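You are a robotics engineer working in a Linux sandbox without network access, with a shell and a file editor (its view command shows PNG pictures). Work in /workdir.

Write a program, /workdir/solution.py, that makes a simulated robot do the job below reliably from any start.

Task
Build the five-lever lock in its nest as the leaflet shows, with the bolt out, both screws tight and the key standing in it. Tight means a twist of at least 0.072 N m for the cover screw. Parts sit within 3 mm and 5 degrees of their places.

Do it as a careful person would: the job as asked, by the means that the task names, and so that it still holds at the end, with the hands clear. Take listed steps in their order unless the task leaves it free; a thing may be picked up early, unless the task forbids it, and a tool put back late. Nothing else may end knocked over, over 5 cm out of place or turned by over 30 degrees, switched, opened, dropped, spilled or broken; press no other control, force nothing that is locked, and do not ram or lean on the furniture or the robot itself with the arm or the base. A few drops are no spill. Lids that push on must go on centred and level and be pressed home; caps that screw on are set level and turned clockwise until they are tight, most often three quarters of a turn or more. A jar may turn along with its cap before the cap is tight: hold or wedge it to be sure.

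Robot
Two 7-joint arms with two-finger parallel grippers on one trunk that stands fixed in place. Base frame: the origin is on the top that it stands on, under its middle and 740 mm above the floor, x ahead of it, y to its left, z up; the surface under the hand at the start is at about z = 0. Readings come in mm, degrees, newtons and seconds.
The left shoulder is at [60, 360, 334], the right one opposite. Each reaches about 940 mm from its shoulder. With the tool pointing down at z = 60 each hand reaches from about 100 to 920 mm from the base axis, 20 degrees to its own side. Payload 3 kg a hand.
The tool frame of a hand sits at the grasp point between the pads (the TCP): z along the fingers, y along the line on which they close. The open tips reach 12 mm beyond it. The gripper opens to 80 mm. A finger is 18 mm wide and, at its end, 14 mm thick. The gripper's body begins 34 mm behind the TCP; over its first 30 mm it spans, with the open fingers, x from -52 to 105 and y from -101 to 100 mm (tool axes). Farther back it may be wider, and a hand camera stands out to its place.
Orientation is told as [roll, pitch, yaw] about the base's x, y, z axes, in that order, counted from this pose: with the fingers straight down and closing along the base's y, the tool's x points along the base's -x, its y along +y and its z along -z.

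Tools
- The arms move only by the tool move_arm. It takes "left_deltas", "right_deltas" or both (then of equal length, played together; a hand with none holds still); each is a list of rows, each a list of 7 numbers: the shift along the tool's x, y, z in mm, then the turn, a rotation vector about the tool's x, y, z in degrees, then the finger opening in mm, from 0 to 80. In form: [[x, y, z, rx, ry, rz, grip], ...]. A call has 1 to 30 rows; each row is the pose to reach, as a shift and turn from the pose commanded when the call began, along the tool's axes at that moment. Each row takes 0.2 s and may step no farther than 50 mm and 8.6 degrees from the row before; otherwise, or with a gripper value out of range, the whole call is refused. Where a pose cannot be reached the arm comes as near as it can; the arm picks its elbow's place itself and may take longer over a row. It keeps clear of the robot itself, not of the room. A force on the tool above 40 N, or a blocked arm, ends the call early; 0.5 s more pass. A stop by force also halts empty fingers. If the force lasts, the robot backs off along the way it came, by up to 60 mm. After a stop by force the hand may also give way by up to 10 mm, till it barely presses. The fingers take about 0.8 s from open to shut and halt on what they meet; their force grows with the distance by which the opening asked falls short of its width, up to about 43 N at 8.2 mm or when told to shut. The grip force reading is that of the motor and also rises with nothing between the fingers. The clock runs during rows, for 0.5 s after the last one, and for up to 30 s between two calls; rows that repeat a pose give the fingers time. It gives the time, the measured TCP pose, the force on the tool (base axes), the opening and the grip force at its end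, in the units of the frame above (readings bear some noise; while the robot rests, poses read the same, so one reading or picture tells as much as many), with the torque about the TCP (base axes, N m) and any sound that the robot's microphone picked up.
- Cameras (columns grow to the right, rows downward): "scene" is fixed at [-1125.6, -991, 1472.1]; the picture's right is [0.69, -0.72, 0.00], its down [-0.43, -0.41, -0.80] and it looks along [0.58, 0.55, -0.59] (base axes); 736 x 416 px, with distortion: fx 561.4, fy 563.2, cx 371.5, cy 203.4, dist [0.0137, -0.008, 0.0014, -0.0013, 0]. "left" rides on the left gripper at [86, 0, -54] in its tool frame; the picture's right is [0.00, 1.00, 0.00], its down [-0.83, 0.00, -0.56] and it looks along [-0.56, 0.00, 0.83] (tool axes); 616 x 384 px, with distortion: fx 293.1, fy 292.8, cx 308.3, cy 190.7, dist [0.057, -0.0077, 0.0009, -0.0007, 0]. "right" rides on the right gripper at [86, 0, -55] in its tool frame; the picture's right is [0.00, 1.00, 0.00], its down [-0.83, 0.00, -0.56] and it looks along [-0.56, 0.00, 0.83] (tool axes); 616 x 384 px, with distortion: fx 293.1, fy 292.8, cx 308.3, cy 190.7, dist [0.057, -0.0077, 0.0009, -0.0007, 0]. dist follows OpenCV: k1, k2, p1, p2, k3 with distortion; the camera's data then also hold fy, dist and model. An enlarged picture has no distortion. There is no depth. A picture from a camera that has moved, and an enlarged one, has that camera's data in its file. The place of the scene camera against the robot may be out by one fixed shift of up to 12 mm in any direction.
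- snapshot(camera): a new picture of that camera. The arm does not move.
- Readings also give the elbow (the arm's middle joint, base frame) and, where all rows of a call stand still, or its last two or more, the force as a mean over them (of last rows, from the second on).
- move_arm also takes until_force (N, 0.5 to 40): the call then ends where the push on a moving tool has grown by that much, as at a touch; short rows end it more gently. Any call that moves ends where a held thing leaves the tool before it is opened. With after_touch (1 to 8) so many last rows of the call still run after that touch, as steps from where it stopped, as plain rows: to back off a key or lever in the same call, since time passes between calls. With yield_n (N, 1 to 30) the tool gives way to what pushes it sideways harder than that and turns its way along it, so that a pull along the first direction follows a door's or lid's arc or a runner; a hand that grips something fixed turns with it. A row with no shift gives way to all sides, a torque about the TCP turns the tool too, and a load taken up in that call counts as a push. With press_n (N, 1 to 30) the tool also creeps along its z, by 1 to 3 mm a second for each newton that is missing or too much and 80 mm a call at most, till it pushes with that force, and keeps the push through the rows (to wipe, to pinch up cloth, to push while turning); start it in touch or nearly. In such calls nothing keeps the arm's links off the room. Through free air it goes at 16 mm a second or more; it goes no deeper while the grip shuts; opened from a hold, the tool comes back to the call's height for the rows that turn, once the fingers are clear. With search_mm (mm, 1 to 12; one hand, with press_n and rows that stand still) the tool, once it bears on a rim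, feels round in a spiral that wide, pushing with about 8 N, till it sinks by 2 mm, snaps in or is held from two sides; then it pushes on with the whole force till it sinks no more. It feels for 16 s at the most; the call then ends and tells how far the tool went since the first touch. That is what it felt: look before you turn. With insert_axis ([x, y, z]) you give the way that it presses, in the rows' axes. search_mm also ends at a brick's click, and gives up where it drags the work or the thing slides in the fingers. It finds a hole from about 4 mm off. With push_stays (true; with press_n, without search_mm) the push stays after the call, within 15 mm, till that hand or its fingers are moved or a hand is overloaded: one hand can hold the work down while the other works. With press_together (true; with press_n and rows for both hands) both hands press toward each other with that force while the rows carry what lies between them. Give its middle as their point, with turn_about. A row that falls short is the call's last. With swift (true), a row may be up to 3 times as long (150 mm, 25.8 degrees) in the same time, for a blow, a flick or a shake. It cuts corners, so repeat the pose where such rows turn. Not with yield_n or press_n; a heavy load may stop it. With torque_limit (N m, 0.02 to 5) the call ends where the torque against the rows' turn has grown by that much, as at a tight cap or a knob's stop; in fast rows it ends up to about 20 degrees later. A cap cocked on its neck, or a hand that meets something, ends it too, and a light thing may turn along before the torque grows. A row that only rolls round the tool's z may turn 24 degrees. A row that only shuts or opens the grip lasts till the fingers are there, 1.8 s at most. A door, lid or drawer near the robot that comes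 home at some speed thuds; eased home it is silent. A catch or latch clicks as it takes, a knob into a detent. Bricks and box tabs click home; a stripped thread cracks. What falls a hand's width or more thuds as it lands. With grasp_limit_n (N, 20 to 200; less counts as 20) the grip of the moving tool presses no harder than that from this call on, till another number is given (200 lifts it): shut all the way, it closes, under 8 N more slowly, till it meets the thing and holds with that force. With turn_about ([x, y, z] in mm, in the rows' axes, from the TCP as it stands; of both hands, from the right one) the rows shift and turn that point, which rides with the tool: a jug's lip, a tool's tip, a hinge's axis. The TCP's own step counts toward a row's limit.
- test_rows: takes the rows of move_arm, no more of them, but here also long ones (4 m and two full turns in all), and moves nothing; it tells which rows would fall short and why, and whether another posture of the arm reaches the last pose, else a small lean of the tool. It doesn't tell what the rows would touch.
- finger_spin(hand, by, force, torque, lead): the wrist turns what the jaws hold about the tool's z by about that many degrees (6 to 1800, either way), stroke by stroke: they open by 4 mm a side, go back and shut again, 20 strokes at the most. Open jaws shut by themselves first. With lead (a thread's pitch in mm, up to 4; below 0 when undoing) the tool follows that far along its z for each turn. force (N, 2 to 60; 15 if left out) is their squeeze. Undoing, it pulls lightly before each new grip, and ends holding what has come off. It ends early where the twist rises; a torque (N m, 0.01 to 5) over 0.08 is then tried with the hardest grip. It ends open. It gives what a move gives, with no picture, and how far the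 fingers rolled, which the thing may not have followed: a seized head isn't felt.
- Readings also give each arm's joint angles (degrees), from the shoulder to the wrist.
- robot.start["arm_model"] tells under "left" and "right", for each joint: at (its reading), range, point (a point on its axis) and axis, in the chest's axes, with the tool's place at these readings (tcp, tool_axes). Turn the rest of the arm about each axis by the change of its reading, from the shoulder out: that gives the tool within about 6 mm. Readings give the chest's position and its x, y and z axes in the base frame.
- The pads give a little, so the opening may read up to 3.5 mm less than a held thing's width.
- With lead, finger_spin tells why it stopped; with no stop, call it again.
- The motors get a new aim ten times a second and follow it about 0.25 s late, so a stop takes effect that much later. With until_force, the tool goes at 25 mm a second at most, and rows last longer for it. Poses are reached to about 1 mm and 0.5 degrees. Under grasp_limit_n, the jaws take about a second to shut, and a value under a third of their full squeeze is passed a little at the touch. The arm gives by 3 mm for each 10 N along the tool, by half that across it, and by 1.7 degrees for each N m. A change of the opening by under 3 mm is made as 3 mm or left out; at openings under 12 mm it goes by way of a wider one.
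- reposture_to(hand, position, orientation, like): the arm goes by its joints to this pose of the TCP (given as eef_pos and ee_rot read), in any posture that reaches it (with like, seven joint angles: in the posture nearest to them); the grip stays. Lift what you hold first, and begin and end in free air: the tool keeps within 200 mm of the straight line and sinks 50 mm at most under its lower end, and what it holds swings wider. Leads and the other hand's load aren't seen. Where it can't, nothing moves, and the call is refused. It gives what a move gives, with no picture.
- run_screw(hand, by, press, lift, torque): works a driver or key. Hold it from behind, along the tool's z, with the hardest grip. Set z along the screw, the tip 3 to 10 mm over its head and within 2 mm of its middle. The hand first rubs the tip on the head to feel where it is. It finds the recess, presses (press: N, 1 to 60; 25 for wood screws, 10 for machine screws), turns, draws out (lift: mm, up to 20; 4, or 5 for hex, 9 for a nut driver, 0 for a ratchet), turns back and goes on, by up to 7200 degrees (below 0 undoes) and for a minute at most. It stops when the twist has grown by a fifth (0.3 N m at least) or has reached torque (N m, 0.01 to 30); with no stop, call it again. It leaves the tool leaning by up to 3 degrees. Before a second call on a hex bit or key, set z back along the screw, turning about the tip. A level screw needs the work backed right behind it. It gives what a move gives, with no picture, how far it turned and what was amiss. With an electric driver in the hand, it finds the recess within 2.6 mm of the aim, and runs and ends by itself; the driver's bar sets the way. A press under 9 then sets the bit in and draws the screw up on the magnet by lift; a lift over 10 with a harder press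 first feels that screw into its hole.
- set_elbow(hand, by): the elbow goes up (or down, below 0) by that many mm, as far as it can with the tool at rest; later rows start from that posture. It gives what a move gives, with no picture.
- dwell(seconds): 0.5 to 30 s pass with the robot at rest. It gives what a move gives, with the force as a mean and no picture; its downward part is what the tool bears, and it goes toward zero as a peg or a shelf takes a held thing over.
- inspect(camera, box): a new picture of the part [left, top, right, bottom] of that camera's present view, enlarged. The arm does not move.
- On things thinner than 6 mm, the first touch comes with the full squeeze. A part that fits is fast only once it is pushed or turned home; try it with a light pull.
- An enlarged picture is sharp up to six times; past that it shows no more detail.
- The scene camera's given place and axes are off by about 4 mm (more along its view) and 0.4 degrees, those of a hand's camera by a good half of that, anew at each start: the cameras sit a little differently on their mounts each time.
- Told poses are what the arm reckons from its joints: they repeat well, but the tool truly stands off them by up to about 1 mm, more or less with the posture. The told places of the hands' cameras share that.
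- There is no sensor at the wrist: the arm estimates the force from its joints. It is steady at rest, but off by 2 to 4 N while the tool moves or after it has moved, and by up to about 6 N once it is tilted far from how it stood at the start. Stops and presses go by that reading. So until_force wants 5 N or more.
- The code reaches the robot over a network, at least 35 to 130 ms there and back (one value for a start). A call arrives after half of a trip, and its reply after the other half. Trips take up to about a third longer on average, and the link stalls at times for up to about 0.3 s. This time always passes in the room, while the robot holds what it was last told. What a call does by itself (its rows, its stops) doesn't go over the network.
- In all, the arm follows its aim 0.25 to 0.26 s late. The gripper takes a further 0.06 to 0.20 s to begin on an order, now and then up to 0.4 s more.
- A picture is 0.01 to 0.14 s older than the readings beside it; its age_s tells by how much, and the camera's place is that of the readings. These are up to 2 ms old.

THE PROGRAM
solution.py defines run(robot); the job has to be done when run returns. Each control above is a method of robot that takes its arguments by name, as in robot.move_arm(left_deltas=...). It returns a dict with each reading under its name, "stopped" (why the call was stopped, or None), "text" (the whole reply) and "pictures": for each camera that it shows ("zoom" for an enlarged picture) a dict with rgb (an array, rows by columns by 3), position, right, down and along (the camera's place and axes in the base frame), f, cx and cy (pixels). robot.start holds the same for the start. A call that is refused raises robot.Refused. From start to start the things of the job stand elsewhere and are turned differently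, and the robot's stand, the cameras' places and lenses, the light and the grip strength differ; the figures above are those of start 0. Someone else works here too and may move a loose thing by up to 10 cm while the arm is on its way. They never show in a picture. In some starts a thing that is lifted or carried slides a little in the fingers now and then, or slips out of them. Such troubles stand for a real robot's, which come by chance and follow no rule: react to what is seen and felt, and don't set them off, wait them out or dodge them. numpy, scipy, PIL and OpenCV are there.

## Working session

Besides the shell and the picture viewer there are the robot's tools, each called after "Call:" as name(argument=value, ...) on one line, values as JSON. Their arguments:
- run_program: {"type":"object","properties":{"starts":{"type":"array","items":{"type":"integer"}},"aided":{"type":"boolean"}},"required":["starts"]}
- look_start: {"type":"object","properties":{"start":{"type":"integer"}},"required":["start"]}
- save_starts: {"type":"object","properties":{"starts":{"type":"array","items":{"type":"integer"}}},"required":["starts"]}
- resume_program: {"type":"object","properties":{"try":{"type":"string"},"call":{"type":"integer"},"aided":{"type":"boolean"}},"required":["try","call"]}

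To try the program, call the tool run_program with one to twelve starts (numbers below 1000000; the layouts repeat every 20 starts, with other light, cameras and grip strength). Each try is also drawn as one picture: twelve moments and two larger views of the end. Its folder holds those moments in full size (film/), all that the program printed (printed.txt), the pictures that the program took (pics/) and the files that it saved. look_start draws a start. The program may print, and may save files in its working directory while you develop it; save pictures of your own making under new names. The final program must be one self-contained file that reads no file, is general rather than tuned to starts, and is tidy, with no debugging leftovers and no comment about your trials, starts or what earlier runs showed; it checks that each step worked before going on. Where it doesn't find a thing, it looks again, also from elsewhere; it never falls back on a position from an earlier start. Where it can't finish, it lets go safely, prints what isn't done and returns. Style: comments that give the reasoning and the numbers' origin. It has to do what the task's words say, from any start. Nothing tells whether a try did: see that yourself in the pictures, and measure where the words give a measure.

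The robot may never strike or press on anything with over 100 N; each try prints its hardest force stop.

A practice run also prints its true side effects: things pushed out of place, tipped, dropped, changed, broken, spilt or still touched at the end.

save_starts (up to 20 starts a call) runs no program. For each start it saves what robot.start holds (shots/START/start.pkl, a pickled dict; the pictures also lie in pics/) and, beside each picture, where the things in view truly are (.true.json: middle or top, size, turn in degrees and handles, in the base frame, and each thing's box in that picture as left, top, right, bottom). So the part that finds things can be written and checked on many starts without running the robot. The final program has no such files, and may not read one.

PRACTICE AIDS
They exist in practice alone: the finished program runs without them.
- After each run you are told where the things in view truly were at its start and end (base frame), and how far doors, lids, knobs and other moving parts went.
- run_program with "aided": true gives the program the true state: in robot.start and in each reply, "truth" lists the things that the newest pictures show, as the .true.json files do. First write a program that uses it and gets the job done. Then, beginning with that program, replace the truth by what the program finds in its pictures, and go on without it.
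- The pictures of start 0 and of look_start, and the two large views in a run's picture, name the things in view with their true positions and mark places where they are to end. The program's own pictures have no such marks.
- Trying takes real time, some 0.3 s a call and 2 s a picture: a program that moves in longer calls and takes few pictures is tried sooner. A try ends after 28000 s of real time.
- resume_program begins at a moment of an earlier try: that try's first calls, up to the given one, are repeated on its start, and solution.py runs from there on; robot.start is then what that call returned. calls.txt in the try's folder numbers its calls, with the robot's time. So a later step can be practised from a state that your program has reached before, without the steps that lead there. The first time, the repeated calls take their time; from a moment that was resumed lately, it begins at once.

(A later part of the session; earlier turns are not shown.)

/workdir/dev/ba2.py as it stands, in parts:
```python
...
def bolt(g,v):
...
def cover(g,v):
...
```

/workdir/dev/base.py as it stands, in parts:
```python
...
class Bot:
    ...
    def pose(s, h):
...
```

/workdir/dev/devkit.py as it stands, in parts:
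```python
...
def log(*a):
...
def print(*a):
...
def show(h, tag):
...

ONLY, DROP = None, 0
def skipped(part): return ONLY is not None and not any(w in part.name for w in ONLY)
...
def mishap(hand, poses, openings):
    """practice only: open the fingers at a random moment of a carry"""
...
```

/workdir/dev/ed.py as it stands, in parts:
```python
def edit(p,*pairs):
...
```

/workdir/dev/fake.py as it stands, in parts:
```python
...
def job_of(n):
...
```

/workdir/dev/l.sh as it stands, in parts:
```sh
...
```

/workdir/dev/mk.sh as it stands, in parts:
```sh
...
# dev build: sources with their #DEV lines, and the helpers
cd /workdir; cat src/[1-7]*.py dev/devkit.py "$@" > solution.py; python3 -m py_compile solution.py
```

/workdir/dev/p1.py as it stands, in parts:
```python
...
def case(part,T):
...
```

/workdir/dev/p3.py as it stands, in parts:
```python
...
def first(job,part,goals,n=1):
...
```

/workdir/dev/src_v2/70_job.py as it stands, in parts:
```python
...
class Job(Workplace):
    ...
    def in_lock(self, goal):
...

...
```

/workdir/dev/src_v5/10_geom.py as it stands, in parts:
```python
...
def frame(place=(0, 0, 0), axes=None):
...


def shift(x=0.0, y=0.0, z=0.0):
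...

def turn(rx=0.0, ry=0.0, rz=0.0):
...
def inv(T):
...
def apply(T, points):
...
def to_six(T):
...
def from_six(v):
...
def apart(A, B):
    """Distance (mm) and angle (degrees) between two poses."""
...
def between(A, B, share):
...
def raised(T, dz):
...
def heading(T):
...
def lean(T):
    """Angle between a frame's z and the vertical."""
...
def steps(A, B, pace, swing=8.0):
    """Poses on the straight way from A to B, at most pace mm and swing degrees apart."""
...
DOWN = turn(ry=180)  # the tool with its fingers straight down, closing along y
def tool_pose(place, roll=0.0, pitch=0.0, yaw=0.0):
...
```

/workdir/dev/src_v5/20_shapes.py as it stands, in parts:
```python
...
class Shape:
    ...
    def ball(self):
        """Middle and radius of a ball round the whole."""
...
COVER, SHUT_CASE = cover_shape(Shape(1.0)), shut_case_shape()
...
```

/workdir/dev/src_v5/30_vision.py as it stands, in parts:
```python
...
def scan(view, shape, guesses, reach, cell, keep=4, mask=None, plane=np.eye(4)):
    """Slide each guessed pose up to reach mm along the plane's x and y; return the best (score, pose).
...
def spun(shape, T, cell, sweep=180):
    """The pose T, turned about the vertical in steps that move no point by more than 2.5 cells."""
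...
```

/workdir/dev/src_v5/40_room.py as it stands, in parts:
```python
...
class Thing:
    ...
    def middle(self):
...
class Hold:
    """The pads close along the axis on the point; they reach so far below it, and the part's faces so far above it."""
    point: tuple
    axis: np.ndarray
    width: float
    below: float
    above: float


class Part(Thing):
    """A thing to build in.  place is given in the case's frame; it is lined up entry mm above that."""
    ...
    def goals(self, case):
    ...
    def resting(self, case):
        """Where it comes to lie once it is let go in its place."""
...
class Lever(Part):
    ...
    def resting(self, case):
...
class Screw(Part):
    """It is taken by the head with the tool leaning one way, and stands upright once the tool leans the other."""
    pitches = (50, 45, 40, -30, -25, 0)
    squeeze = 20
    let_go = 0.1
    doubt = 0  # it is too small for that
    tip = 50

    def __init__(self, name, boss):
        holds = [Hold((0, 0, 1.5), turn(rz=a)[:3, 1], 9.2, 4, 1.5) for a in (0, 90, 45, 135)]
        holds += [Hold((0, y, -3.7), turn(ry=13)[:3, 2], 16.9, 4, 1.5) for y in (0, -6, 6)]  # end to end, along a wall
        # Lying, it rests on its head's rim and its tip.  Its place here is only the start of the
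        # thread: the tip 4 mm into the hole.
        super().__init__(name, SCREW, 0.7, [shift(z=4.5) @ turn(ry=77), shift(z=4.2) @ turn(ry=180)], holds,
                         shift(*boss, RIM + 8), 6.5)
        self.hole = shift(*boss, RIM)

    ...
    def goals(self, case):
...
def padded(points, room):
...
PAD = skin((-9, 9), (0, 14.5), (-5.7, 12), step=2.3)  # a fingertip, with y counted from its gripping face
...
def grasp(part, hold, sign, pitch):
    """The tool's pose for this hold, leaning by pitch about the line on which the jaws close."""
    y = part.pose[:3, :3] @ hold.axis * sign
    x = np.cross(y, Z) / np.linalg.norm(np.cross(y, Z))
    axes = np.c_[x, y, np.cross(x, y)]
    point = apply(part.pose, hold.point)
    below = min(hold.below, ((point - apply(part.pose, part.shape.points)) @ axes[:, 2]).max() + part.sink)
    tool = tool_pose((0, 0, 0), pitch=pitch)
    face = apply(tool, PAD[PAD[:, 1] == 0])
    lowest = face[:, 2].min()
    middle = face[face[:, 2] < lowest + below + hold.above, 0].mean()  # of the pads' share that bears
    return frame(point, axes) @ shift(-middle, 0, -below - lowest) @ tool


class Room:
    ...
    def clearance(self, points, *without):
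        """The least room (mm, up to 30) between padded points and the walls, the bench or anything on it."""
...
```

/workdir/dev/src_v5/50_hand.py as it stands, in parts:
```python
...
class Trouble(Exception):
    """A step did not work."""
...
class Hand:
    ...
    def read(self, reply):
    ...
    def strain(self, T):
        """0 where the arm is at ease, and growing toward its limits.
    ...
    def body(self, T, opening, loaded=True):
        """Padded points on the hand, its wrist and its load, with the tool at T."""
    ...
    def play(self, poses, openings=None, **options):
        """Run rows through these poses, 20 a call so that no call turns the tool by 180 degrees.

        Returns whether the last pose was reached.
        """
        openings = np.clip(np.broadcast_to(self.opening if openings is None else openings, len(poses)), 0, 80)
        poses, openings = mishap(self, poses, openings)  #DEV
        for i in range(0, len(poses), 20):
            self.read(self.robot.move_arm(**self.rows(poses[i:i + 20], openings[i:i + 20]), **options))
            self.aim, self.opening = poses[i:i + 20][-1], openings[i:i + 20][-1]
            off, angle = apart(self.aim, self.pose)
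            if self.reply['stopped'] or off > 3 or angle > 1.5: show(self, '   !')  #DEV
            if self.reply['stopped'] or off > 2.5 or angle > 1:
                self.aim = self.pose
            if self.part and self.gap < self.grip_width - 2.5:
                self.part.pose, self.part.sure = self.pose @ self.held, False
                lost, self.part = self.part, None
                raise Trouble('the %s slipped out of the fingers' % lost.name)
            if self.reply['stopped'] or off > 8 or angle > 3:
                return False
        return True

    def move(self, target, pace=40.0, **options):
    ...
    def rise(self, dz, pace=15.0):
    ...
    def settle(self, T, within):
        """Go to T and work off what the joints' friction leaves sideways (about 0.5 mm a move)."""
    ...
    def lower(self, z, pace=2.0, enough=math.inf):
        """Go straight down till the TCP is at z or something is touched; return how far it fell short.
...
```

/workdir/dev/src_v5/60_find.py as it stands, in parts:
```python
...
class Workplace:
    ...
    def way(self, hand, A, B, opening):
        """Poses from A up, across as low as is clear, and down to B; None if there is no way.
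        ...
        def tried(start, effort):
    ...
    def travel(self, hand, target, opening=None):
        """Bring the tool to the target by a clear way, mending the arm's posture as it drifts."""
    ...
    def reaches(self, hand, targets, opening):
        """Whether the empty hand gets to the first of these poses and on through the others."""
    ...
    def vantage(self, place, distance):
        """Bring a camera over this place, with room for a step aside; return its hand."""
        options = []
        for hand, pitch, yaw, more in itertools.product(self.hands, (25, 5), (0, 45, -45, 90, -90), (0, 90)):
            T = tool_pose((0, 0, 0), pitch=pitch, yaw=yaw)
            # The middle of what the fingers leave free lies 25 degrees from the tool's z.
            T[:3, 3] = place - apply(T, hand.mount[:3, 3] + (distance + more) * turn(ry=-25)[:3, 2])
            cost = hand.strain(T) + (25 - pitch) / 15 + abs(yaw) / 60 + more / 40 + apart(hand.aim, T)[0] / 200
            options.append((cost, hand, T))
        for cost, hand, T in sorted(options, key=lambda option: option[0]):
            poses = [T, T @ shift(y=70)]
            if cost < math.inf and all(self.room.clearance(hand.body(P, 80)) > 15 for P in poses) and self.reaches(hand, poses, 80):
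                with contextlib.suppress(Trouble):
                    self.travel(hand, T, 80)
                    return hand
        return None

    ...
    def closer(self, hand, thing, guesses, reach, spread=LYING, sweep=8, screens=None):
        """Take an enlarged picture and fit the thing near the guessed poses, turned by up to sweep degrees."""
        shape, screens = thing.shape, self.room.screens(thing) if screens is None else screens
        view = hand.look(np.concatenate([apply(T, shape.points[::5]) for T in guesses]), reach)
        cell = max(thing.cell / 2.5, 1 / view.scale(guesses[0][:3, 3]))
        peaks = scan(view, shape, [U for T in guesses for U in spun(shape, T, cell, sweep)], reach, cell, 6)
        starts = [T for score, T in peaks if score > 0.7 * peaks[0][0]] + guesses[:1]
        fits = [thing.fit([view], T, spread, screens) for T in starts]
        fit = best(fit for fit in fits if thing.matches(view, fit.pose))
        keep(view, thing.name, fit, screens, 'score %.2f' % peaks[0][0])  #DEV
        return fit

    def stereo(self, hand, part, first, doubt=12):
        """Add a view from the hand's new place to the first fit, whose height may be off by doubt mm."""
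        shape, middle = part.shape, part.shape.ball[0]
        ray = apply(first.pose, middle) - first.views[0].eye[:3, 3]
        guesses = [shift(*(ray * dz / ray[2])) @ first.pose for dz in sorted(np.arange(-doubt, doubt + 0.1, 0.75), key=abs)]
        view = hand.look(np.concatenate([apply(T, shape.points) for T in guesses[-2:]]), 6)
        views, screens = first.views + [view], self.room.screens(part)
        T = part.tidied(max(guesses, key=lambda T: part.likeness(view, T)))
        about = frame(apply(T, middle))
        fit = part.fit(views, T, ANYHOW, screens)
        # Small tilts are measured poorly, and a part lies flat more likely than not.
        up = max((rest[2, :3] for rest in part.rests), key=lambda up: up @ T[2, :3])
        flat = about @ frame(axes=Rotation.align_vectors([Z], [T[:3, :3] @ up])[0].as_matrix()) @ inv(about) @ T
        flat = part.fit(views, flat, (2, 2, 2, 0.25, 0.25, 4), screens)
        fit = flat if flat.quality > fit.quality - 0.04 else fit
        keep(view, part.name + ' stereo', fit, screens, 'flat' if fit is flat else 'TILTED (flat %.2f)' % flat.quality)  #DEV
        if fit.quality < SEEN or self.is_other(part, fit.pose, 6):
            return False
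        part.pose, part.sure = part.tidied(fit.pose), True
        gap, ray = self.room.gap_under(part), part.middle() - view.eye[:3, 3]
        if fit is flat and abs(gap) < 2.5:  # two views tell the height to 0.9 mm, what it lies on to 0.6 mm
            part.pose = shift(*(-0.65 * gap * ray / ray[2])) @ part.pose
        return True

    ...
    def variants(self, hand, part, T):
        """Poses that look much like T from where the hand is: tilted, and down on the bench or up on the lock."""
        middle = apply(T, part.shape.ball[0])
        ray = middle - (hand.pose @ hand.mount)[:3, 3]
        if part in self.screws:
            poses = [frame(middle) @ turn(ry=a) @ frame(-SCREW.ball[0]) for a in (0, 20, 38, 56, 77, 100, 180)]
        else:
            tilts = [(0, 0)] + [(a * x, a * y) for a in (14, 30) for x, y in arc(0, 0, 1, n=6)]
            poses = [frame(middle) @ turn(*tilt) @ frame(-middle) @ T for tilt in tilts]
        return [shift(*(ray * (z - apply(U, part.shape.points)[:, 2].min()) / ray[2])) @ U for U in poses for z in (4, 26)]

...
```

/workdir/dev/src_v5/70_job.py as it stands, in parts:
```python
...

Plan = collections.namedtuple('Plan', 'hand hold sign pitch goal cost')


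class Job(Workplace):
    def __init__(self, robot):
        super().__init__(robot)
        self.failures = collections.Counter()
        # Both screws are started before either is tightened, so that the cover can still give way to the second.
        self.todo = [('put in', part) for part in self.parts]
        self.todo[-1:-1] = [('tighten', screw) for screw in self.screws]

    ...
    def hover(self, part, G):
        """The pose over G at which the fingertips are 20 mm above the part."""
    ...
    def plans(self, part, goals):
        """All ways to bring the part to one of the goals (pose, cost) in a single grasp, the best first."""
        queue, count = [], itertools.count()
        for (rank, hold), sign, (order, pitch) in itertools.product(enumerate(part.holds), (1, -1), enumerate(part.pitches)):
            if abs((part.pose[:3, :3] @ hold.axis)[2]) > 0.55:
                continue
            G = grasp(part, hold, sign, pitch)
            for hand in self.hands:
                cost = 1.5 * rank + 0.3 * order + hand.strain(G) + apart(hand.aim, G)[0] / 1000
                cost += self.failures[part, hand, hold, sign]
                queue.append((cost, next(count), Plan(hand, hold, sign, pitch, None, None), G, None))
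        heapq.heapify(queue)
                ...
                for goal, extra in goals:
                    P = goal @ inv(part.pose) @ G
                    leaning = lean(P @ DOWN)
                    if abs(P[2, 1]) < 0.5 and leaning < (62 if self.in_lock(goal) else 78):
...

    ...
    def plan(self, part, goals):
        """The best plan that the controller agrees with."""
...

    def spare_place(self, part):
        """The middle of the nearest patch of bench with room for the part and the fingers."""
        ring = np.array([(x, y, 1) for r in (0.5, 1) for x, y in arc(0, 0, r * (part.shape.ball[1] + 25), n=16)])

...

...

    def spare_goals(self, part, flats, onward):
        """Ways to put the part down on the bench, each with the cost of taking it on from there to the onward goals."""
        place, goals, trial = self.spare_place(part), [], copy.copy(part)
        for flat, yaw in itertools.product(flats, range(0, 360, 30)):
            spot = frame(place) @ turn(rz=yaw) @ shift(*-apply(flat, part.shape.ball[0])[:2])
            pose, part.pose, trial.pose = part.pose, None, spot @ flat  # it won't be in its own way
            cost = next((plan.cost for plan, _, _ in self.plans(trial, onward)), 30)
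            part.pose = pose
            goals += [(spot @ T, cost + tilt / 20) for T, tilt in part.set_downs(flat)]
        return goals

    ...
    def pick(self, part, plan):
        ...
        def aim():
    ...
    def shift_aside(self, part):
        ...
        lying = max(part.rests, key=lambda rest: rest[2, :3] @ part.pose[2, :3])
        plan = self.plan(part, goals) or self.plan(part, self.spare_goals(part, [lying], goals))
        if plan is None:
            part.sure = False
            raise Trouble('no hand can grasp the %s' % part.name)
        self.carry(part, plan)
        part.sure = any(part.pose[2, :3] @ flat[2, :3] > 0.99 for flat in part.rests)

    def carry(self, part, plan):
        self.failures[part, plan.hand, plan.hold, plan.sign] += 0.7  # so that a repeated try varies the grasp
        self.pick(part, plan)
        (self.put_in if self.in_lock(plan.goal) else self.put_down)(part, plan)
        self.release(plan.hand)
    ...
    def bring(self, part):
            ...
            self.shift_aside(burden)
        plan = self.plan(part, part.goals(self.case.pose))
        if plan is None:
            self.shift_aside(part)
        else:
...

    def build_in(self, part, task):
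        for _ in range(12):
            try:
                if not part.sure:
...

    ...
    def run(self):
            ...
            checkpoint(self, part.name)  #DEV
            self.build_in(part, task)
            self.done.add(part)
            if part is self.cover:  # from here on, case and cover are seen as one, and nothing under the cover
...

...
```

```bash
cd /workdir; cat > /tmp/e.py <<'E'
exec(open('dev/ed.py').read())
edit('40_room.py',
('''    """The pads close along the axis on the point; they reach so far below it, and the part's faces so far above it."""
    point: tuple
    axis: np.ndarray
    width: float
    below: float
    above: float
''','''    """The pads close along the axis on the point; they reach so far below it, and the part's faces so far above it."""
    point: tuple
    axis: np.ndarray
    width: float
    below: float
    above: float
    skew: float = 0  # the jaws may stand askew by this angle, for shutting them swings a light part round
    steepest: float = 90  # the most that the tool may lean
'''),
('''    pitches = (50, 45, 40, -30, -25, 0)
''','''    pitches = (50, 45, 40, -30, -25, 15, 0)
'''),
('''        holds += [Hold((0, y, -3.7), turn(ry=13)[:3, 2], 16.9, 4, 1.5) for y in (0, -6, 6)]  # end to end, along a wall
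''','''        holds += [Hold((0, 0, 1.5), Y, 9.2, 4, 1.5, skew) for skew in (-22, 22)]
        # End to end, along a wall.  A leaning pad bears with its corner only, so then it has to be centred.
        holds += [Hold((0, y, -3.7), turn(ry=13)[:3, 2], 16.9, 4, 1.5, 0, 90 if abs(y) < 3 else 10) for y in (0, -2, 2, -5.5, 5.5)]
'''),
('''    return frame(point, axes) @ shift(-middle, 0, -below - lowest) @ tool
''','''    return frame(point, turn(rz=hold.skew)[:3, :3] @ axes) @ shift(-middle, 0, -below - lowest) @ tool
'''))
edit('60_find.py',
('''        peaks = scan(view, shape, [U for T in guesses for U in spun(shape, T, cell, sweep)], reach, cell, 6)
        starts = [T for score, T in peaks if score > 0.7 * peaks[0][0]] + guesses[:1]
''','''        starts = guesses[:1]
        for group in filter(None, (guesses[:2], guesses[2:])):  # the likeliest two must not be crowded out
            peaks = scan(view, shape, [U for T in group for U in spun(shape, T, cell, sweep)], reach, cell, 6)
            starts += [T for score, T in peaks if score > 0.7 * peaks[0][0]]
'''),
('''for a in (0, 20, 38, 56, 77, 100, 180)]''','''for a in (77, 0, 20, 38, 56, 100, 180)]'''),
('''        if fit is flat and abs(gap) < 2.5:  # two views tell the height to 0.9 mm, what it lies on to 0.6 mm
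            part.pose = shift(*(-0.65 * gap * ray / ray[2])) @ part.pose
''','''        sunk = min(0, apply(part.pose, shape.points)[:, 2].min() + 0.8)
        # Two views tell the height to 0.9 mm, what it lies on to 0.6 mm; and nothing lies below the bench.
        error = 0.65 * gap if fit is flat and abs(gap) < 2.5 else sunk
        part.pose = shift(*(-error * ray / ray[2])) @ part.pose
'''))
edit('70_job.py',
('''        self.failures = collections.Counter()
''','''        self.tried = collections.Counter()  # a cost on what has been tried before, so that the next try differs
        self.misses = 0  # grasps in a row that failed
'''),
('''        options = []
        for more in (14, 9, 5, 3):
            opening = max(plan.hold.width + more, 14)
            room = self.room.clearance(plan.hand.body(G, opening), part)
            options.append((min(room, 2) + more / 14, opening, room))
        return max(options)[1:]
''','''        shut = self.room.clearance(plan.hand.body(G, plan.hold.width), part) + 1  # no wall between pad and part
        options = []
        for more in (14, 9) if plan.hold.skew else (14, 9, 5, 3):
            opening = max(plan.hold.width + more, 14)
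            room = min(shut, self.room.clearance(plan.hand.body(G, opening), part)) if shut > 0 else shut
            options.append((min(room, 2) + more / 14, opening, room))
        return max(options)[1:]
'''),
('''            if abs((part.pose[:3, :3] @ hold.axis)[2]) > 0.55:
''','''            if abs((part.pose[:3, :3] @ hold.axis)[2]) > 0.55 or abs(pitch) > hold.steepest:
'''),
('''cost += self.failures[part, hand, hold, sign]''','''cost += self.tried[part, hand, hold, sign]'''),
('''                    P = goal @ inv(part.pose) @ G
                    leaning''','''                    P = goal @ inv(part.pose) @ grasp(part, dataclasses.replace(plan.hold, skew=0), plan.sign, plan.pitch)
                    leaning'''),
('''        place, goals, trial = self.spare_place(part), [], copy.copy(part)
''','''        place, goals = self.spare_place(part), []
'''),
('''            pose, part.pose, trial.pose = part.pose, None, spot @ flat  # it won't be in its own way
            cost = next((plan.cost for plan, _, _ in self.plans(trial, onward)), 30)
            part.pose = pose
''','''            cost = self.cost_from(part, spot @ flat, onward)
'''),
('''    def spare_place(self, part):
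''','''    def cost_from(self, part, T, goals):
        """What the best plan would cost if the part lay at T."""
        pose, part.pose = part.pose, T
        cost = next((plan.cost for plan, _, _ in self.plans(part, goals)), 30)
        part.pose = pose
        return cost

    def spare_place(self, part):
'''),
('''        if plan is None:
            part.sure = False
            raise Trouble('no hand can grasp the %s' % part.name)
        self.carry(part, plan)
        part.sure = any(part.pose[2, :3] @ flat[2, :3] > 0.99 for flat in part.rests)

    def carry(self, part, plan):
        self.failures[part, plan.hand, plan.hold, plan.sign] += 0.7  # so that a repeated try varies the grasp
        self.pick(part, plan)
''','''        if plan is None or self.misses > 2:
            self.drag(part, goals)
        else:
            self.carry(part, plan)
            part.sure = any(part.pose[2, :3] @ flat[2, :3] > 0.99 for flat in part.rests)

    def ways_out(self, part, goals):
        """Level shifts along which the part can slide, those first after which it is easiest to take to a goal."""
        def room(T):
            return self.room.clearance(padded(apply(T, part.shape.points), 0), part)

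        start, ways = raised(part.pose, 1.2), []
        for angle in range(0, 360, 30) if room(start) > -2 else ():
            cost = 30
            for length in range(3, 55, 3):
                step = length * turn(rz=angle)[:3, 0]
                T = shift(*step) @ start
                if room(T) < min(room(start), 0) - 0.3:
                    break
                if length in (6, 12, 21, 36, 54):
                    for _ in range(3):  # it drops off the edge of what it lies on
                        T = raised(T, -max(room(T), 0))
                    cost = 0.3 * cost + 0.7 * self.cost_from(part, T, goals)  # it may get only part of the way
                    ways.append((cost + 3 * self.tried[part, angle] - length / 100, angle, step))
        return [way[1:] for way in sorted(ways, key=lambda way: way[0])]

    def presses(self, part):
        """Hands and their poses with the shut fingertips on the part's top, near its middle; the best first."""
        points = apply(part.pose, part.shape.points)
        top, options = points[np.argmax(points[:, 2] - 0.3 * np.hypot(*(points - part.middle())[:, :2].T))], []
        for pitch, ahead in ((0, 0), (0, -5), (0, 5), (25, 0), (45, 0)):
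            tool = tool_pose((0, 0, 0), pitch=pitch)
            pad = apply(tool, PAD[PAD[:, 1] == 0])
            tool = frame(-pad[pad[:, 2] < pad[:, 2].min() + 0.1].mean(0)) @ tool
            for hand, yaw, aside in itertools.product(self.hands, range(0, 360, 30), (0, -8, 8)):
                T = frame(top) @ turn(rz=yaw) @ shift(ahead, aside) @ tool
                room = hand.strain(T) < 5 and self.room.clearance(hand.body(T, 0), part)
                if room > 1:
                    cost = hand.strain(T) + pitch / 20 + (abs(ahead) + abs(aside)) / 15 + max(0, 3 - room)
                    options.append((cost + apart(hand.aim, T)[0] / 1000, hand, T))
        return [option[1:] for option in sorted(options, key=lambda option: option[0])]

    def drag(self, part, goals):
        """Press the shut fingertips on a part that can't be grasped where it lies, and draw it to where it can."""
        self.misses, presses = 0, self.presses(part)
        choices = ((angle, step, hand, T) for angle, step in self.ways_out(part, goals) for hand, T in presses
                   if all(self.room.clearance(hand.body(shift(*(share * step)) @ T, 0), part) > 1 for share in (1, 0.7, 0.4)))
        part.sure = False
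        for angle, step, hand, T in itertools.islice(choices, 20):
            above = self.hover(part, T)
            if self.reaches(hand, [above, T, shift(*step) @ T], 0):
                log('  drag', part.name, hand.side, step, 'from', T[:3, 3], 'yaw', round(heading(T @ DOWN)), 'lean', round(lean(T @ DOWN)))  #DEV
                self.tried[part, angle] += 1
                self.travel(hand, above, 0)
                hand.settle(raised(T, 8), 0.7)
                if hand.lower(T[2, 3] - 4, enough=7) < 7:
                    show(hand, '  pressed')  #DEV
                    hand.aim = raised(hand.pose, -1.5)  # the arm gives by 1.5 mm for 5 N
                    hand.move(shift(*step) @ hand.aim, 4, until_force=15)
                    show(hand, '  dragged')  #DEV
                hand.rise(above[2, 3] - hand.aim[2, 3], 10)
                return
        raise Trouble('no hand can grasp the %s' % part.name)

    def carry(self, part, plan):
        self.tried[part, plan.hand, plan.hold, plan.sign] += 0.7
        self.misses += 1
        self.pick(part, plan)
        self.misses = 0
'''),
('''        plan = self.plan(part, part.goals(self.case.pose))
        if plan is None:
''','''        plan = self.plan(part, part.goals(self.case.pose)) if self.misses <= 2 else None
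        if plan is None:
'''),
('''                    hand.aim = raised(hand.pose, -1.5)  # the arm gives by 1.5 mm for 5 N
                    hand.move(shift(*step) @ hand.aim, 4, until_force=15)
''','''                    pressed = raised(hand.pose, -1.5)  # the arm gives by 1.5 mm for 5 N
                    hand.play([pressed, *steps(pressed, shift(*step) @ pressed, 4)], until_force=18)
'''),
)
E
python3 /tmp/e.py; grep -n "failures" src/*.py; grep -n "def route" -A5 src/70_job.py
```

```text
100:    def route(self, plan, part, G):
101-        """The tool's rough way from above the grasp G to the goal."""
102-        hover, P = self.hover(part, G), plan.goal @ inv(part.pose) @ G
103-        return [hover, G, *plan.hand.arc_way(hover, raised(P, self.entry(part, plan.goal)), 0, 80), P]
104-
105-    def cost_from(self, part, T, goals):
```

```bash
cd /workdir; cat > /tmp/e.py <<'E'
exec(open('dev/ed.py').read())
edit('70_job.py',
('''        plan = self.plan(part, goals) or self.plan(part, self.spare_goals(part, [lying], goals))
        if plan is None or self.misses > 2:
            self.drag(part, goals)
''','''        plan = self.misses < 3 and (self.plan(part, goals) or self.plan(part, self.spare_goals(part, [lying], goals)))
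        if not plan:
            self.drag(part, goals)
'''),
('''        plan = self.plan(part, part.goals(self.case.pose)) if self.misses <= 2 else None
        if plan is None:
''','''        plan = self.misses < 3 and self.plan(part, part.goals(self.case.pose))
        if not plan:
'''),
('''        self.misses = 0
        (self.put_in''','''        self.misses = 0
        practice_drop(self, part, plan)  #DEV
        (self.put_in'''),
('''        for _ in range(12):
            try:''','''        for _ in range(TRIES):
            try:'''),
('''Plan = collections.namedtuple('Plan', 'hand hold sign pitch goal cost')
''','''Plan = collections.namedtuple('Plan', 'hand hold sign pitch goal cost')
TRIES = 15  # for each step; a mishap takes one to four of them
'''),
('''            self.build_in(part, task)
''','''            if practice(self, part, task): continue  #DEV
            self.build_in(part, task)
'''))
edit('50_hand.py',('''        poses, openings = mishap(self, poses, openings)  #DEV
''',''))
s=open('dev/devkit.py').read()
s=s[:s.index('ONLY, DROP')]+'''ONLY, DROPS, AREA, TIGHTEN = None, {}, (95, 115), True
def skipped(part): return ONLY is not None and not any(w in part.name for w in ONLY)
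_drops = collections.Counter(); _rng = [None]
def practice(job, part, task):
    if task == 'tighten' and not TIGHTEN:
        job.todo.pop(0); return True
def practice_drop(job, part, plan):
    """practice only: let the part fall somewhere round the lock"""
    n = next((n for w, n in DROPS.items() if w in part.name), 0)
    hand = plan.hand
    if _drops[part.name] >= n or not job.in_lock(plan.goal): return
    if _rng[0] is None: _rng[0] = np.random.default_rng(int(abs(hand.mount[0, 3]) * 1e4))
    rng = _rng[0]
    for _ in range(30):
        T = between(hand.aim, plan.goal @ inv(hand.held), rng.uniform(0.4, 1))
        place = job.case.pose[:3, 3] + rng.uniform(-1, 1, 3) * (*AREA, 0)
        T = shift(*(place - apply(T @ hand.held, part.shape.ball[0]))) @ T
        while job.room.clearance(hand.body(T, hand.gap), part) < 10 or job.room.clearance(hand.body(shift(-15) @ T, hand.gap), part) < 10: T = raised(T, 3)
        T = raised(T, rng.uniform(0, 12))
        if hand.strain(T) < 1 and T[2, 3] < 160: break
    else: return
    _drops[part.name] += 1
    job.travel(hand, T)
    step = 10 * turn(rz=rng.uniform(0, 360))[:3, 0]
    part.pose, part.sure, hand.part = hand.pose @ hand.held, False, None
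    log('  PRACTICE DROP', part.name, to_six(inv(job.case.pose) @ part.pose))
    job.tried.clear()
    hand.play([T, shift(*step) @ T, shift(*2 * step) @ T], max(hand.gap + 7, 14))
    raise Trouble('practice drop of the %s' % part.name)
'''
open('dev/devkit.py','w').write(s)
E
python3 /tmp/e.py; cat > dev/d1.py <<'E'
ONLY, DROPS, TIGHTEN, TRIES = ['cover', 'screw 1'], {'screw': 5}, False, 30
AREA = (70, 90)
def _no_look(self): pass
Job.last_look = _no_look
E
dev/mk.sh dev/d1.py; export OPENBLAS_NUM_THREADS=1; cat > dev/p5.py <<'E'
exec(open('dev/fake.py').read())
job=job_of(13); s=job.screws[0]
s.pose=from_six([241.07,-355.34,4.22,-49.39,65.34,62.04])
job.cover.pose=None; job.bolt.pose=None
def tell(part):
    t=time.time(); goals=job.spare_goals(part,part.flats,part.goals(job.case.pose)); print('goals',time.time()-t)
    for gs in (part.goals(job.case.pose),goals):
        for plan,G,P in itertools.islice(job.plans(part,gs),3): print(plan.hand.side,plan.hold.point,plan.hold.skew,plan.pitch,'%.1f'%plan.cost)
        print('--',time.time()-t)
    t=time.time(); w=job.ways_out(part,goals); print([x[1][:2].round().tolist() for x in w[:5]],time.time()-t)
    t=time.time(); p=job.presses(part); print(len(p),[(h.side,round(heading(T@DOWN)),round(lean(T@DOWN))) for h,T in p[:5]],time.time()-t)
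tell(s)
job=job_of(8); s=job.screws[0]; job.case.shape=SHUT_CASE; s.pose=from_six([289.57,29.17,12.6,38.04,70.2,-47.8]); job.bolt.pose=job.bolt.resting(job.case.pose); job.cover.pose=None
tell(s)
job=job_of(14); job.bolt.pose=job.bolt.resting(job.case.pose); l=job.levers[0]; l.pose=from_six([279.5,20.22,14,0,0,-86.8]); tell(l)
E
python3 dev/p5.py
```

```text
goals 5.992354154586792
-- 6.489521741867065
left (0, 0, 1.5) 0 15 12.2
left (0, 0, 1.5) 0 15 12.4
left (0, 0, 1.5) 0 15 13.2
-- 6.93915057182312
[[47.0, -27.0], [54.0, 0.0], [27.0, -47.0], [-0.0, -54.0], [47.0, 27.0]] 14.999335050582886
49 [('left', -150, 0), ('left', 120, 0), ('left', -60, 0), ('left', -60, 0), ('left', 120, 0)] 0.400470495223999
goals 9.453550815582275
-- 10.246412515640259
-- 11.059086322784424
[[-0.0, -54.0], [27.0, -47.0], [-27.0, -47.0], [-0.0, -36.0], [18.0, -31.0]] 18.03125524520874
37 [('right', 90, 0), ('left', -90, 0), ('right', 0, 0), ('right', 180, 0), ('right', 90, 0)] 1.7301185131072998
goals 8.050242900848389
-- 8.710686445236206
-- 9.371363878250122
[[21.0, 0.0], [12.0, 0.0], [10.0, 6.0], [6.0, 0.0], [11.0, -18.0]] 9.548023700714111
174 [('left', 0, 0), ('left', 180, 0), ('left', -90, 0), ('right', 90, 0), ('right', 0, 0)] 1.6732380390167236
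```

Call:
run_program(starts=[133,128,135,136])

```text
start 133: the program ran to its end; ended at 1996 s after 593 calls; force stops 0; side effects: none; picture: runs/050_start133/film.png
truly, at the start (base frame, mm): deadbolt middle [256.0, -80.0, 9.0], turned -105.0 degrees; red-dot lever middle [307.0, 299.0, 13.0], turned -1.0 degrees; green-dot lever middle [310.0, 467.0, 13.0], turned -3.0 degrees; white-dot lever middle [309.0, 237.0, 13.0], turned 7.0 degrees; blue-dot lever middle [310.0, 413.0, 13.0], turned -1.0 degrees; black-dot lever middle [310.0, 354.0, 13.0], turned 3.0 degrees; keyhole curtain middle [202.0, 200.0, 9.0], turned -86.0 degrees; lock cover middle [379.0, -62.0, 7.0], turned -81.0 degrees; lever key middle [266.0, -273.0, 41.0], turned -90.0 degrees; leaflet middle [509.0, 328.0, 133.0], turned -88.0 degrees; yellow screwdriver middle [544.0, -66.0, 15.0], turned -66.0 degrees; lock case middle [303.0, 98.0, 20.0], turned -90.0 degrees; stock carton middle [650.0, -340.0, 45.0], turned -95.0 degrees
truly, at the end (base frame, mm): deadbolt middle [256.0, -80.0, 9.0], turned -105.0 degrees; red-dot lever middle [307.0, 299.0, 13.0], turned -1.0 degrees; green-dot lever middle [310.0, 467.0, 13.0], turned -3.0 degrees; white-dot lever middle [310.0, 240.0, 13.0], turned 6.0 degrees; blue-dot lever middle [310.0, 413.0, 13.0], turned -1.0 degrees; black-dot lever middle [310.0, 354.0, 13.0], turned 3.0 degrees; keyhole curtain middle [202.0, 200.0, 9.0], turned -86.0 degrees; lock cover middle [303.0, 98.0, 37.0], turned -90.0 degrees; leaflet middle [509.0, 328.0, 133.0], turned -88.0 degrees; lock case middle [303.0, 98.0, 20.0], turned -90.0 degrees; yellow screwdriver middle [544.0, -66.0, 15.0], turned -66.0 degrees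; steel stool middle [200.0, 150.0, -415.0], turned 110.0 degrees
truly, parts that move: white box inner wall turns from 90 (shut) to 0 (open) degrees: -0 at the start, -0 to -0 on the way, -0 at the end
the screw 1 is not where it was
the screw 1 slipped out of the fingers
practice drop of the screw 1
the fingers met something above the screw 1
the fingers met something above the screw 1
no hand can grasp the screw 1
the screw 1 is not where it was
no hand can grasp the screw 1
no hand can grasp the screw 1
the screw 1 is not where it was
the screw 1 is not where it was
the screw 1 needs another grasp
the screw 1 is not where it was
the screw 1 is not where it was
the screw 1 is not where it was
the fingers did not shut on the screw 1
the screw 1 is not where it was
the screw 1 is not where it was
the screw 1 is not where it was
the screw 1 needs another grasp
the screw 1 needs another grasp
no hand can grasp the screw 1
the screw 1 is not where it was
could not put in the screw 1
not done: put in the screw 1, put in the screw 2, tighten the screw 1, tighten the screw 2, put in the key

start 128: the program ran to its end; ended at 1797 s after 570 calls; force stops 0; side effects: none; picture: runs/050_start128/film.png
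truly, at the start (base frame, mm): deadbolt middle [146.0, 143.0, 9.0], turned -97.0 degrees; red-dot lever middle [310.0, 298.0, 13.0], turned 2.0 degrees; green-dot lever middle [310.0, 468.0, 13.0], turned -3.0 degrees; white-dot lever middle [310.0, 241.0, 13.0], turned 1.0 degrees; blue-dot lever middle [310.0, 413.0, 13.0], turned -1.0 degrees; black-dot lever middle [310.0, 354.0, 13.0], turned 3.0 degrees; keyhole curtain middle [149.0, -210.0, 9.0], turned 133.0 degrees; lock cover middle [363.0, -160.0, 7.0], turned -90.0 degrees; lever key middle [266.0, -273.0, 41.0], turned -90.0 degrees; cover screw middle [367.0, -241.0, 3.0], turned -23.0 degrees; cover screw middle [312.0, -150.0, 4.0], turned -59.0 degrees; leaflet middle [522.0, 310.0, 133.0], turned -75.0 degrees; yellow screwdriver middle [531.0, -87.0, 15.0], turned -78.0 degrees; stock carton middle [650.0, -340.0, 45.0], turned -95.0 degrees; lock case middle [303.0, 98.0, 20.0], turned -90.0 degrees
truly, at the end (base frame, mm): deadbolt middle [146.0, 143.0, 9.0], turned -97.0 degrees; red-dot lever middle [310.0, 298.0, 13.0], turned 2.0 degrees; green-dot lever middle [310.0, 468.0, 13.0], turned -3.0 degrees; white-dot lever middle [283.0, 196.0, 12.0], turned 53.0 degrees; blue-dot lever middle [310.0, 413.0, 13.0], turned -1.0 degrees; black-dot lever middle [310.0, 354.0, 13.0], turned 3.0 degrees; lock cover middle [303.0, 98.0, 37.0], turned -90.0 degrees; lock case middle [303.0, 98.0, 20.0], turned -90.0 degrees; leaflet middle [522.0, 310.0, 133.0], turned -75.0 degrees; yellow screwdriver middle [531.0, -87.0, 15.0], turned -78.0 degrees
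practice drop of the screw 1
practice drop of the screw 1
practice drop of the screw 1
practice drop of the screw 1
the fingers met something above the screw 1
the screw 1 needs another grasp
the screw 1 needs another grasp
the screw 1 needs another grasp
the screw 1 needs another grasp
the screw 1 is not where it was
the screw 1 is not where it was
the fingers did not shut on the screw 1
the fingers did not shut on the screw 1
the screw 1 is not where it was
the screw 1 is not where it was
the screw 1 is not where it was
the screw 1 is not where it was
the screw 1 is not where it was
the screw 1 is not where it was
the screw 1 is not where it was
the screw 1 is not where it was
the screw 1 is not where it was
the screw 1 is not where it was
could not put in the screw 1
not done: put in the screw 1, put in the screw 2, tighten the screw 1, tighten the screw 2, put in the key

start 135: the program ran to its end; ended at 742 s after 354 calls; force stops 0; side effects: none; picture: runs/050_start135/film.png
truly, at the start (base frame, mm): deadbolt middle [193.0, -95.0, 9.0], turned 15.0 degrees; red-dot lever middle [310.0, 298.0, 13.0], turned 2.0 degrees; green-dot lever middle [310.0, 467.0, 13.0], turned -3.0 degrees; white-dot lever middle [310.0, 241.0, 13.0], turned 1.0 degrees; blue-dot lever middle [310.0, 413.0, 13.0], turned -1.0 degrees; black-dot lever middle [310.0, 354.0, 13.0], turned 3.0 degrees; keyhole curtain middle [399.0, 290.0, 9.0], turned 115.0 degrees; lock cover middle [370.0, -61.0, 7.0], turned -102.0 degrees; lever key middle [266.0, -273.0, 41.0], turned -90.0 degrees; cover screw middle [171.0, -18.0, 4.0], turned -7.0 degrees; cover screw middle [414.0, -27.0, 4.0], turned 72.0 degrees; yellow screwdriver middle [528.0, -34.0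, 15.0], turned -88.0 degrees; leaflet middle [599.0, 327.0, 133.0], turned -97.0 degrees; lock case middle [303.0, 98.0, 20.0], turned -90.0 degrees; stock carton middle [650.0, -340.0, 45.0], turned -95.0 degrees
truly, at the end (base frame, mm): deadbolt middle [196.0, -94.0, 9.0], turned 15.0 degrees; red-dot lever middle [310.0, 298.0, 13.0], turned 2.0 degrees; green-dot lever middle [310.0, 467.0, 13.0], turned -3.0 degrees; blue-dot lever middle [310.0, 413.0, 13.0], turned -1.0 degrees; black-dot lever middle [310.0, 354.0, 13.0], turned 3.0 degrees; lock cover middle [303.0, 98.0, 37.0], turned -90.0 degrees; lever key middle [266.0, -273.0, 41.0], turned -90.0 degrees; cover screw middle [334.0, 51.0, 33.0], turned -15.0 degrees; lock case middle [303.0, 98.0, 20.0], turned -90.0 degrees; yellow screwdriver middle [528.0, -34.0, 15.0], turned -88.0 degrees; leaflet middle [599.0, 327.0, 133.0], turned -97.0 degrees; white box front wall middle [353.0, -825.0, 2.0], turned to -0.0 degrees (shut 90.0, open 0.0); white box wall top middle [353.0, -795.0, 2.0], turned to -0.0 degrees (shut 90.0, open 0.0); white box inner wall middle [353.0, -766.0, 2.0], turned to -0.0 degrees (shut 90.0, open 0.0); white box middle [353.0, -923.0, 2.0], turned -180.0 degrees; white box right front ear middle [240.0, -826.0, 2.0], turned to -0.0 degrees (shut 90.0, open 0.0)
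truly, parts that move: white box front wall turns from 90 (shut) to 0 (open) degrees: -0 at the start, -0 to -0 on the way, -0 at the end; white box wall top turns from 90 (shut) to 0 (open) degrees: -0 at the start, -0 to -0 on the way, -0 at the end; white box inner wall turns from 90 (shut) to 0 (open) degrees: -0 at the start, -0 to -0 on the way, -0 at the end; white box right front ear turns from 90 (shut) to 0 (open) degrees: -0 at the start, -0 to -0 on the way, -0 at the end
the screw 1 slipped out of the fingers
the screw 1 slipped out of the fingers
practice drop of the screw 1
no hand can grasp the screw 1
practice drop of the screw 1
practice drop of the screw 1
practice drop of the screw 1

start 136: the program ran to its end; ended at 142 s after 64 calls; force stops 0; side effects: none; picture: runs/050_start136/film.png
truly, at the start (base frame, mm): deadbolt middle [151.0, -233.0, 9.0], turned -26.0 degrees; red-dot lever middle [310.0, 248.0, 13.0], turned 2.0 degrees; green-dot lever middle [310.0, 417.0, 13.0], turned -3.0 degrees; white-dot lever middle [306.0, 191.0, 13.0], turned 2.0 degrees; blue-dot lever middle [310.0, 363.0, 13.0], turned -1.0 degrees; black-dot lever middle [310.0, 304.0, 13.0], turned 3.0 degrees; keyhole curtain middle [134.0, -56.0, 9.0], turned 47.0 degrees; lock cover middle [358.0, -234.0, 7.0], turned -61.0 degrees; lever key middle [266.0, -323.0, 41.0], turned -90.0 degrees; leaflet middle [576.0, 303.0, 133.0], turned -106.0 degrees; stock carton middle [650.0, -390.0, 45.0], turned -95.0 degrees; yellow screwdriver middle [511.0, -82.0, 15.0], turned -69.0 degrees; lock case middle [303.0, 48.0, 20.0], turned -90.0 degrees
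truly, at the end (base frame, mm): deadbolt middle [134.0, -219.0, 9.0], turned -16.0 degrees; red-dot lever middle [310.0, 248.0, 13.0], turned 2.0 degrees; green-dot lever middle [310.0, 417.0, 13.0], turned -3.0 degrees; white-dot lever middle [306.0, 191.0, 13.0], turned 2.0 degrees; blue-dot lever middle [310.0, 363.0, 13.0], turned -1.0 degrees; black-dot lever middle [310.0, 304.0, 13.0], turned 3.0 degrees; keyhole curtain middle [134.0, -56.0, 9.0], turned 47.0 degrees; lock cover middle [302.0, 48.0, 37.0], turned -90.0 degrees; lever key middle [266.0, -323.0, 41.0], turned -90.0 degrees; leaflet middle [576.0, 303.0, 133.0], turned -106.0 degrees; lock case middle [303.0, 48.0, 20.0], turned -90.0 degrees; white box inner wall middle [353.0, -816.0, 2.0], turned to -0.0 degrees (shut 90.0, open 0.0); white box wall top middle [353.0, -845.0, 2.0], turned to -0.0 degrees (shut 90.0, open 0.0); white box front wall middle [353.0, -875.0, 2.0], turned to -0.0 degrees (shut 90.0, open 0.0); white box right front ear middle [240.0, -876.0, 2.0], turned to -0.0 degrees (shut 90.0, open 0.0); white box left front ear middle [466.0, -876.0, 2.0], turned to -0.0 degrees (shut 90.0, open 0.0)
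truly, parts that move: white box inner wall turns from 90 (shut) to 0 (open) degrees: -0 at the start, -0 to -0 on the way, -0 at the end; white box wall top turns from 90 (shut) to 0 (open) degrees: -0 at the start, -0 to -0 on the way, -0 at the end; white box front wall turns from 90 (shut) to 0 (open) degrees: -0 at the start, -0 to -0 on the way, -0 at the end; white box right front ear turns from 90 (shut) to 0 (open) degrees: -0 at the start, -0 to -0 on the way, -0 at the end; white box left front ear turns from 90 (shut) to 0 (open) degrees: -0 at the start, -0 to -0 on the way, -0 at the end
there is no room for the left elbow
there is no room for the left elbow
there is no room for the left elbow
there is no room for the left elbow
there is no room for the left elbow
there is no room for the left elbow
there is no room for the left elbow
there is no room for the left elbow
there is no room for the left elbow
there is no room for the left elbow
there is no room for the left elbow
there is no room for the left elbow
there is no room for the left elbow
there is no room for the left elbow
there is no room for the left elbow
there is no room for the left elbow
there is no room for the left elbow
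there is no room for the left elbow
there is no room for the left elbow
there is no room for the left elbow
there is no room for the left elbow
there is no room for the left elbow
there is no room for the left elbow
there is no room for the left elbow
there is no room for the left elbow
there is no room for the left elbow
there is no room for the left elbow
there is no room for the left elbow
there is no room for the left elbow
could not put in the screw 1
not done: put in the screw 1, put in the screw 2, tighten the screw 1, tighten the screw 2, put in the key
```

```bash
cd /workdir; dev/l.sh 050_start136 0 1e9 200 | grep -A22 "put in screw 1" | cut -c1-200; dev/l.sh 050_start136 0 1e9 200 | grep -B1 -A14 "put in cover" | cut -c1-200;  dev/l.sh 050_start136 0 30 200 | grep -E "screw_|spots"
```

```text
 89.7 ===== put in screw 1 t 89.7
 89.7 test left  row 5, 6, 7, 8, 9 (row 5: meets the robot's body; short by 15.0 mm;AP)
 89.7 test left  row 5, 6, 7, 8, 9 (row 5: meets the robot's body; short by 11.0 mm;AP)
 89.7 test left  row 5 (row 5: meets the other arm; short by 6.0 mm;AP)
 89.7 drag screw 1 left [-27. 46.77 0.] from [221.56 -281.4 20.86] yaw 180 lean 0
 129.2 ! left [222.9 -282. 21.6] miss [1.34 -0.6 5.47] F [-0.2, 0.7, 2.2] gap 0.0 23.8 q [44 54 35 96 -43 44 -80] [ "TOUCH row 8
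 129.2 pressed left [222.9 -282. 21.6] miss [0. 0. 0.] F [-0.2, 0.7, 2.2] gap 0.0 23.8 q [44 54 35 96 -43 44 -80] [ "TOUCH row 8
 132.9 dragged left [195.2 -235.7 21.1] miss [-0.7 -0.47 1.] F [3.8, -1.4, 5.8] gap 0.0 23.8 q [42 48 35 109 -45 37 -74]
 134.1 test left  row 1, 2, 3, 4, 5, 6, 7, 8, 9, 10, 11 (row 1: meets the other arm; short by 6.0 mm;AP)
 136.8 limber left 0.7 [41. 46. 37. 110. -43. 39. -76.] [51. 41. 26. 111. -30. 34. -84.] 
 142.3 foretold [9. -27. 8. 142. 4. 64. -40.] [-107. 40. 133. 140. -30. 72. -11.]
 142.3 awkward left 14.3 [-107. 40. 133. 140. -30. 72. -11.]
 142.3 >> there is no room for the left elbow
 142.3 uneasy left 11.9 [-88. -40. 144. 84. 45. 80. 45.]
 142.3 awkward left 14.3 [-107. 40. 133. 140. -30. 72. -11.]
 142.3 >> there is no room for the left elbow
 142.3 uneasy left 11.9 [-88. -40. 144. 84. 45. 80. 45.]
 142.3 awkward left 14.3 [-107. 40. 133. 140. -30. 72. -11.]
 142.3 >> there is no room for the left elbow
 142.3 uneasy left 11.9 [-88. -40. 144. 84. 45. 80. 45.]
 142.3 awkward left 14.3 [-107. 40. 133. 140. -30. 72. -11.]
 142.3 >> there is no room for the left elbow
 142.3 uneasy left 11.9 [-88. -40. 144. 84. 45. 80. 45.]
 11.1 spots 
 11.1 ===== put in cover t 11.1
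 11.1 plan cover left hold (1, -23, 9) pitch 20 yaw -151 -> 180 lean 20 cost 0.7 room 5.0 10.7 
 49.2 limber left 0.6 [17. -11. 12. 119. 18. 102. 27.] [28. -11. 2. 120. 17. 101. 29.] 
 55.4 008_cover q 0.94 [358.91 -234.62 0.52 -0.16 -0.02 -61.46]
 57.0 009_cover_stereo q 0.82 [359.09 -234.44 0.68 -0.35 0.15 -61.54] flat
 63.6 grip short -0.1 off [0. -0.08 0.13] left [338. -246.9 18.4] miss [0. 0.1 -0.05] F [1.8, -0.4, 2.2] gap 16.8 30.9 q [54 51 18 91 -46 51 -52]
 71.6 011_case q 0.88 [303.48 46.9 0.55 -0.12 -0.02 -90.06] change [0.73 0.19 -0.03 -0.29 -0.08 -0.02]
 75.1 012_cover_held q 0.96 [303.3 45.82 38.73 0.08 -0.46 -89.71] change [-0.18 0.05 0.28 -0.14 0.23 -0.14]
 78.1 ! left [279.3 46.1 50.] miss [-0.01 0.05 3.11] F [2.1, 1.8, -0.1] gap 16.8 31.1 q [38 14 12 152 -90 18 -43] [ "TOUCH row 4
 79.5 ! left [279.3 46.2 50.1] miss [0. 0.1 2.56] F [2.1, 1.4, 0.2] gap 16.8 30.8 q [38 14 12 152 -90 18 -43] [ "TOUCH row 4
 79.5 seat caught [-0.01 0.15 1.56]
 86.6 ! left [277.8 47. 47.5] miss [-1.5 0.8 -2.6] F [2.2, 1.3, 3.0] gap 16.8 30.7 q [38 15 12 152 -91 19 -42] ['the left tool went since the first touch: [-1.2, 0.5, -1.3]',  'stopped in row 3 (left 
 86.6 felt left [277.8 47. 47.5] miss [0. 0. 0.] F [2.2, 1.3, 3.0] gap 16.8 30.7 q [38 15 12 152 -91 19 -42] ['the left tool went since the first touch: [-1.2, 0.5, -1.3]',  'stopped in row 3 (left ha
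 86.6 seat off [-1.51 0.95 -1.04]
 89.7 013_cover q 0.90 [302.65 46.82 31.16 0.68 -0.42 -90.04]
 11.1 spots 
 11.1 spots 0.29(335,-375) 0.25(217,-272)
 11.1 004_screw_1 q 0.70 [222.01 -282.04 4.33 36.65 70.69 -46.08]
 11.1 005_screw_2 q 0.72 [336.4 -375.13 4.36 86.8 37.02 -109.07]
 11.1 spots 
 11.1 spots 
```

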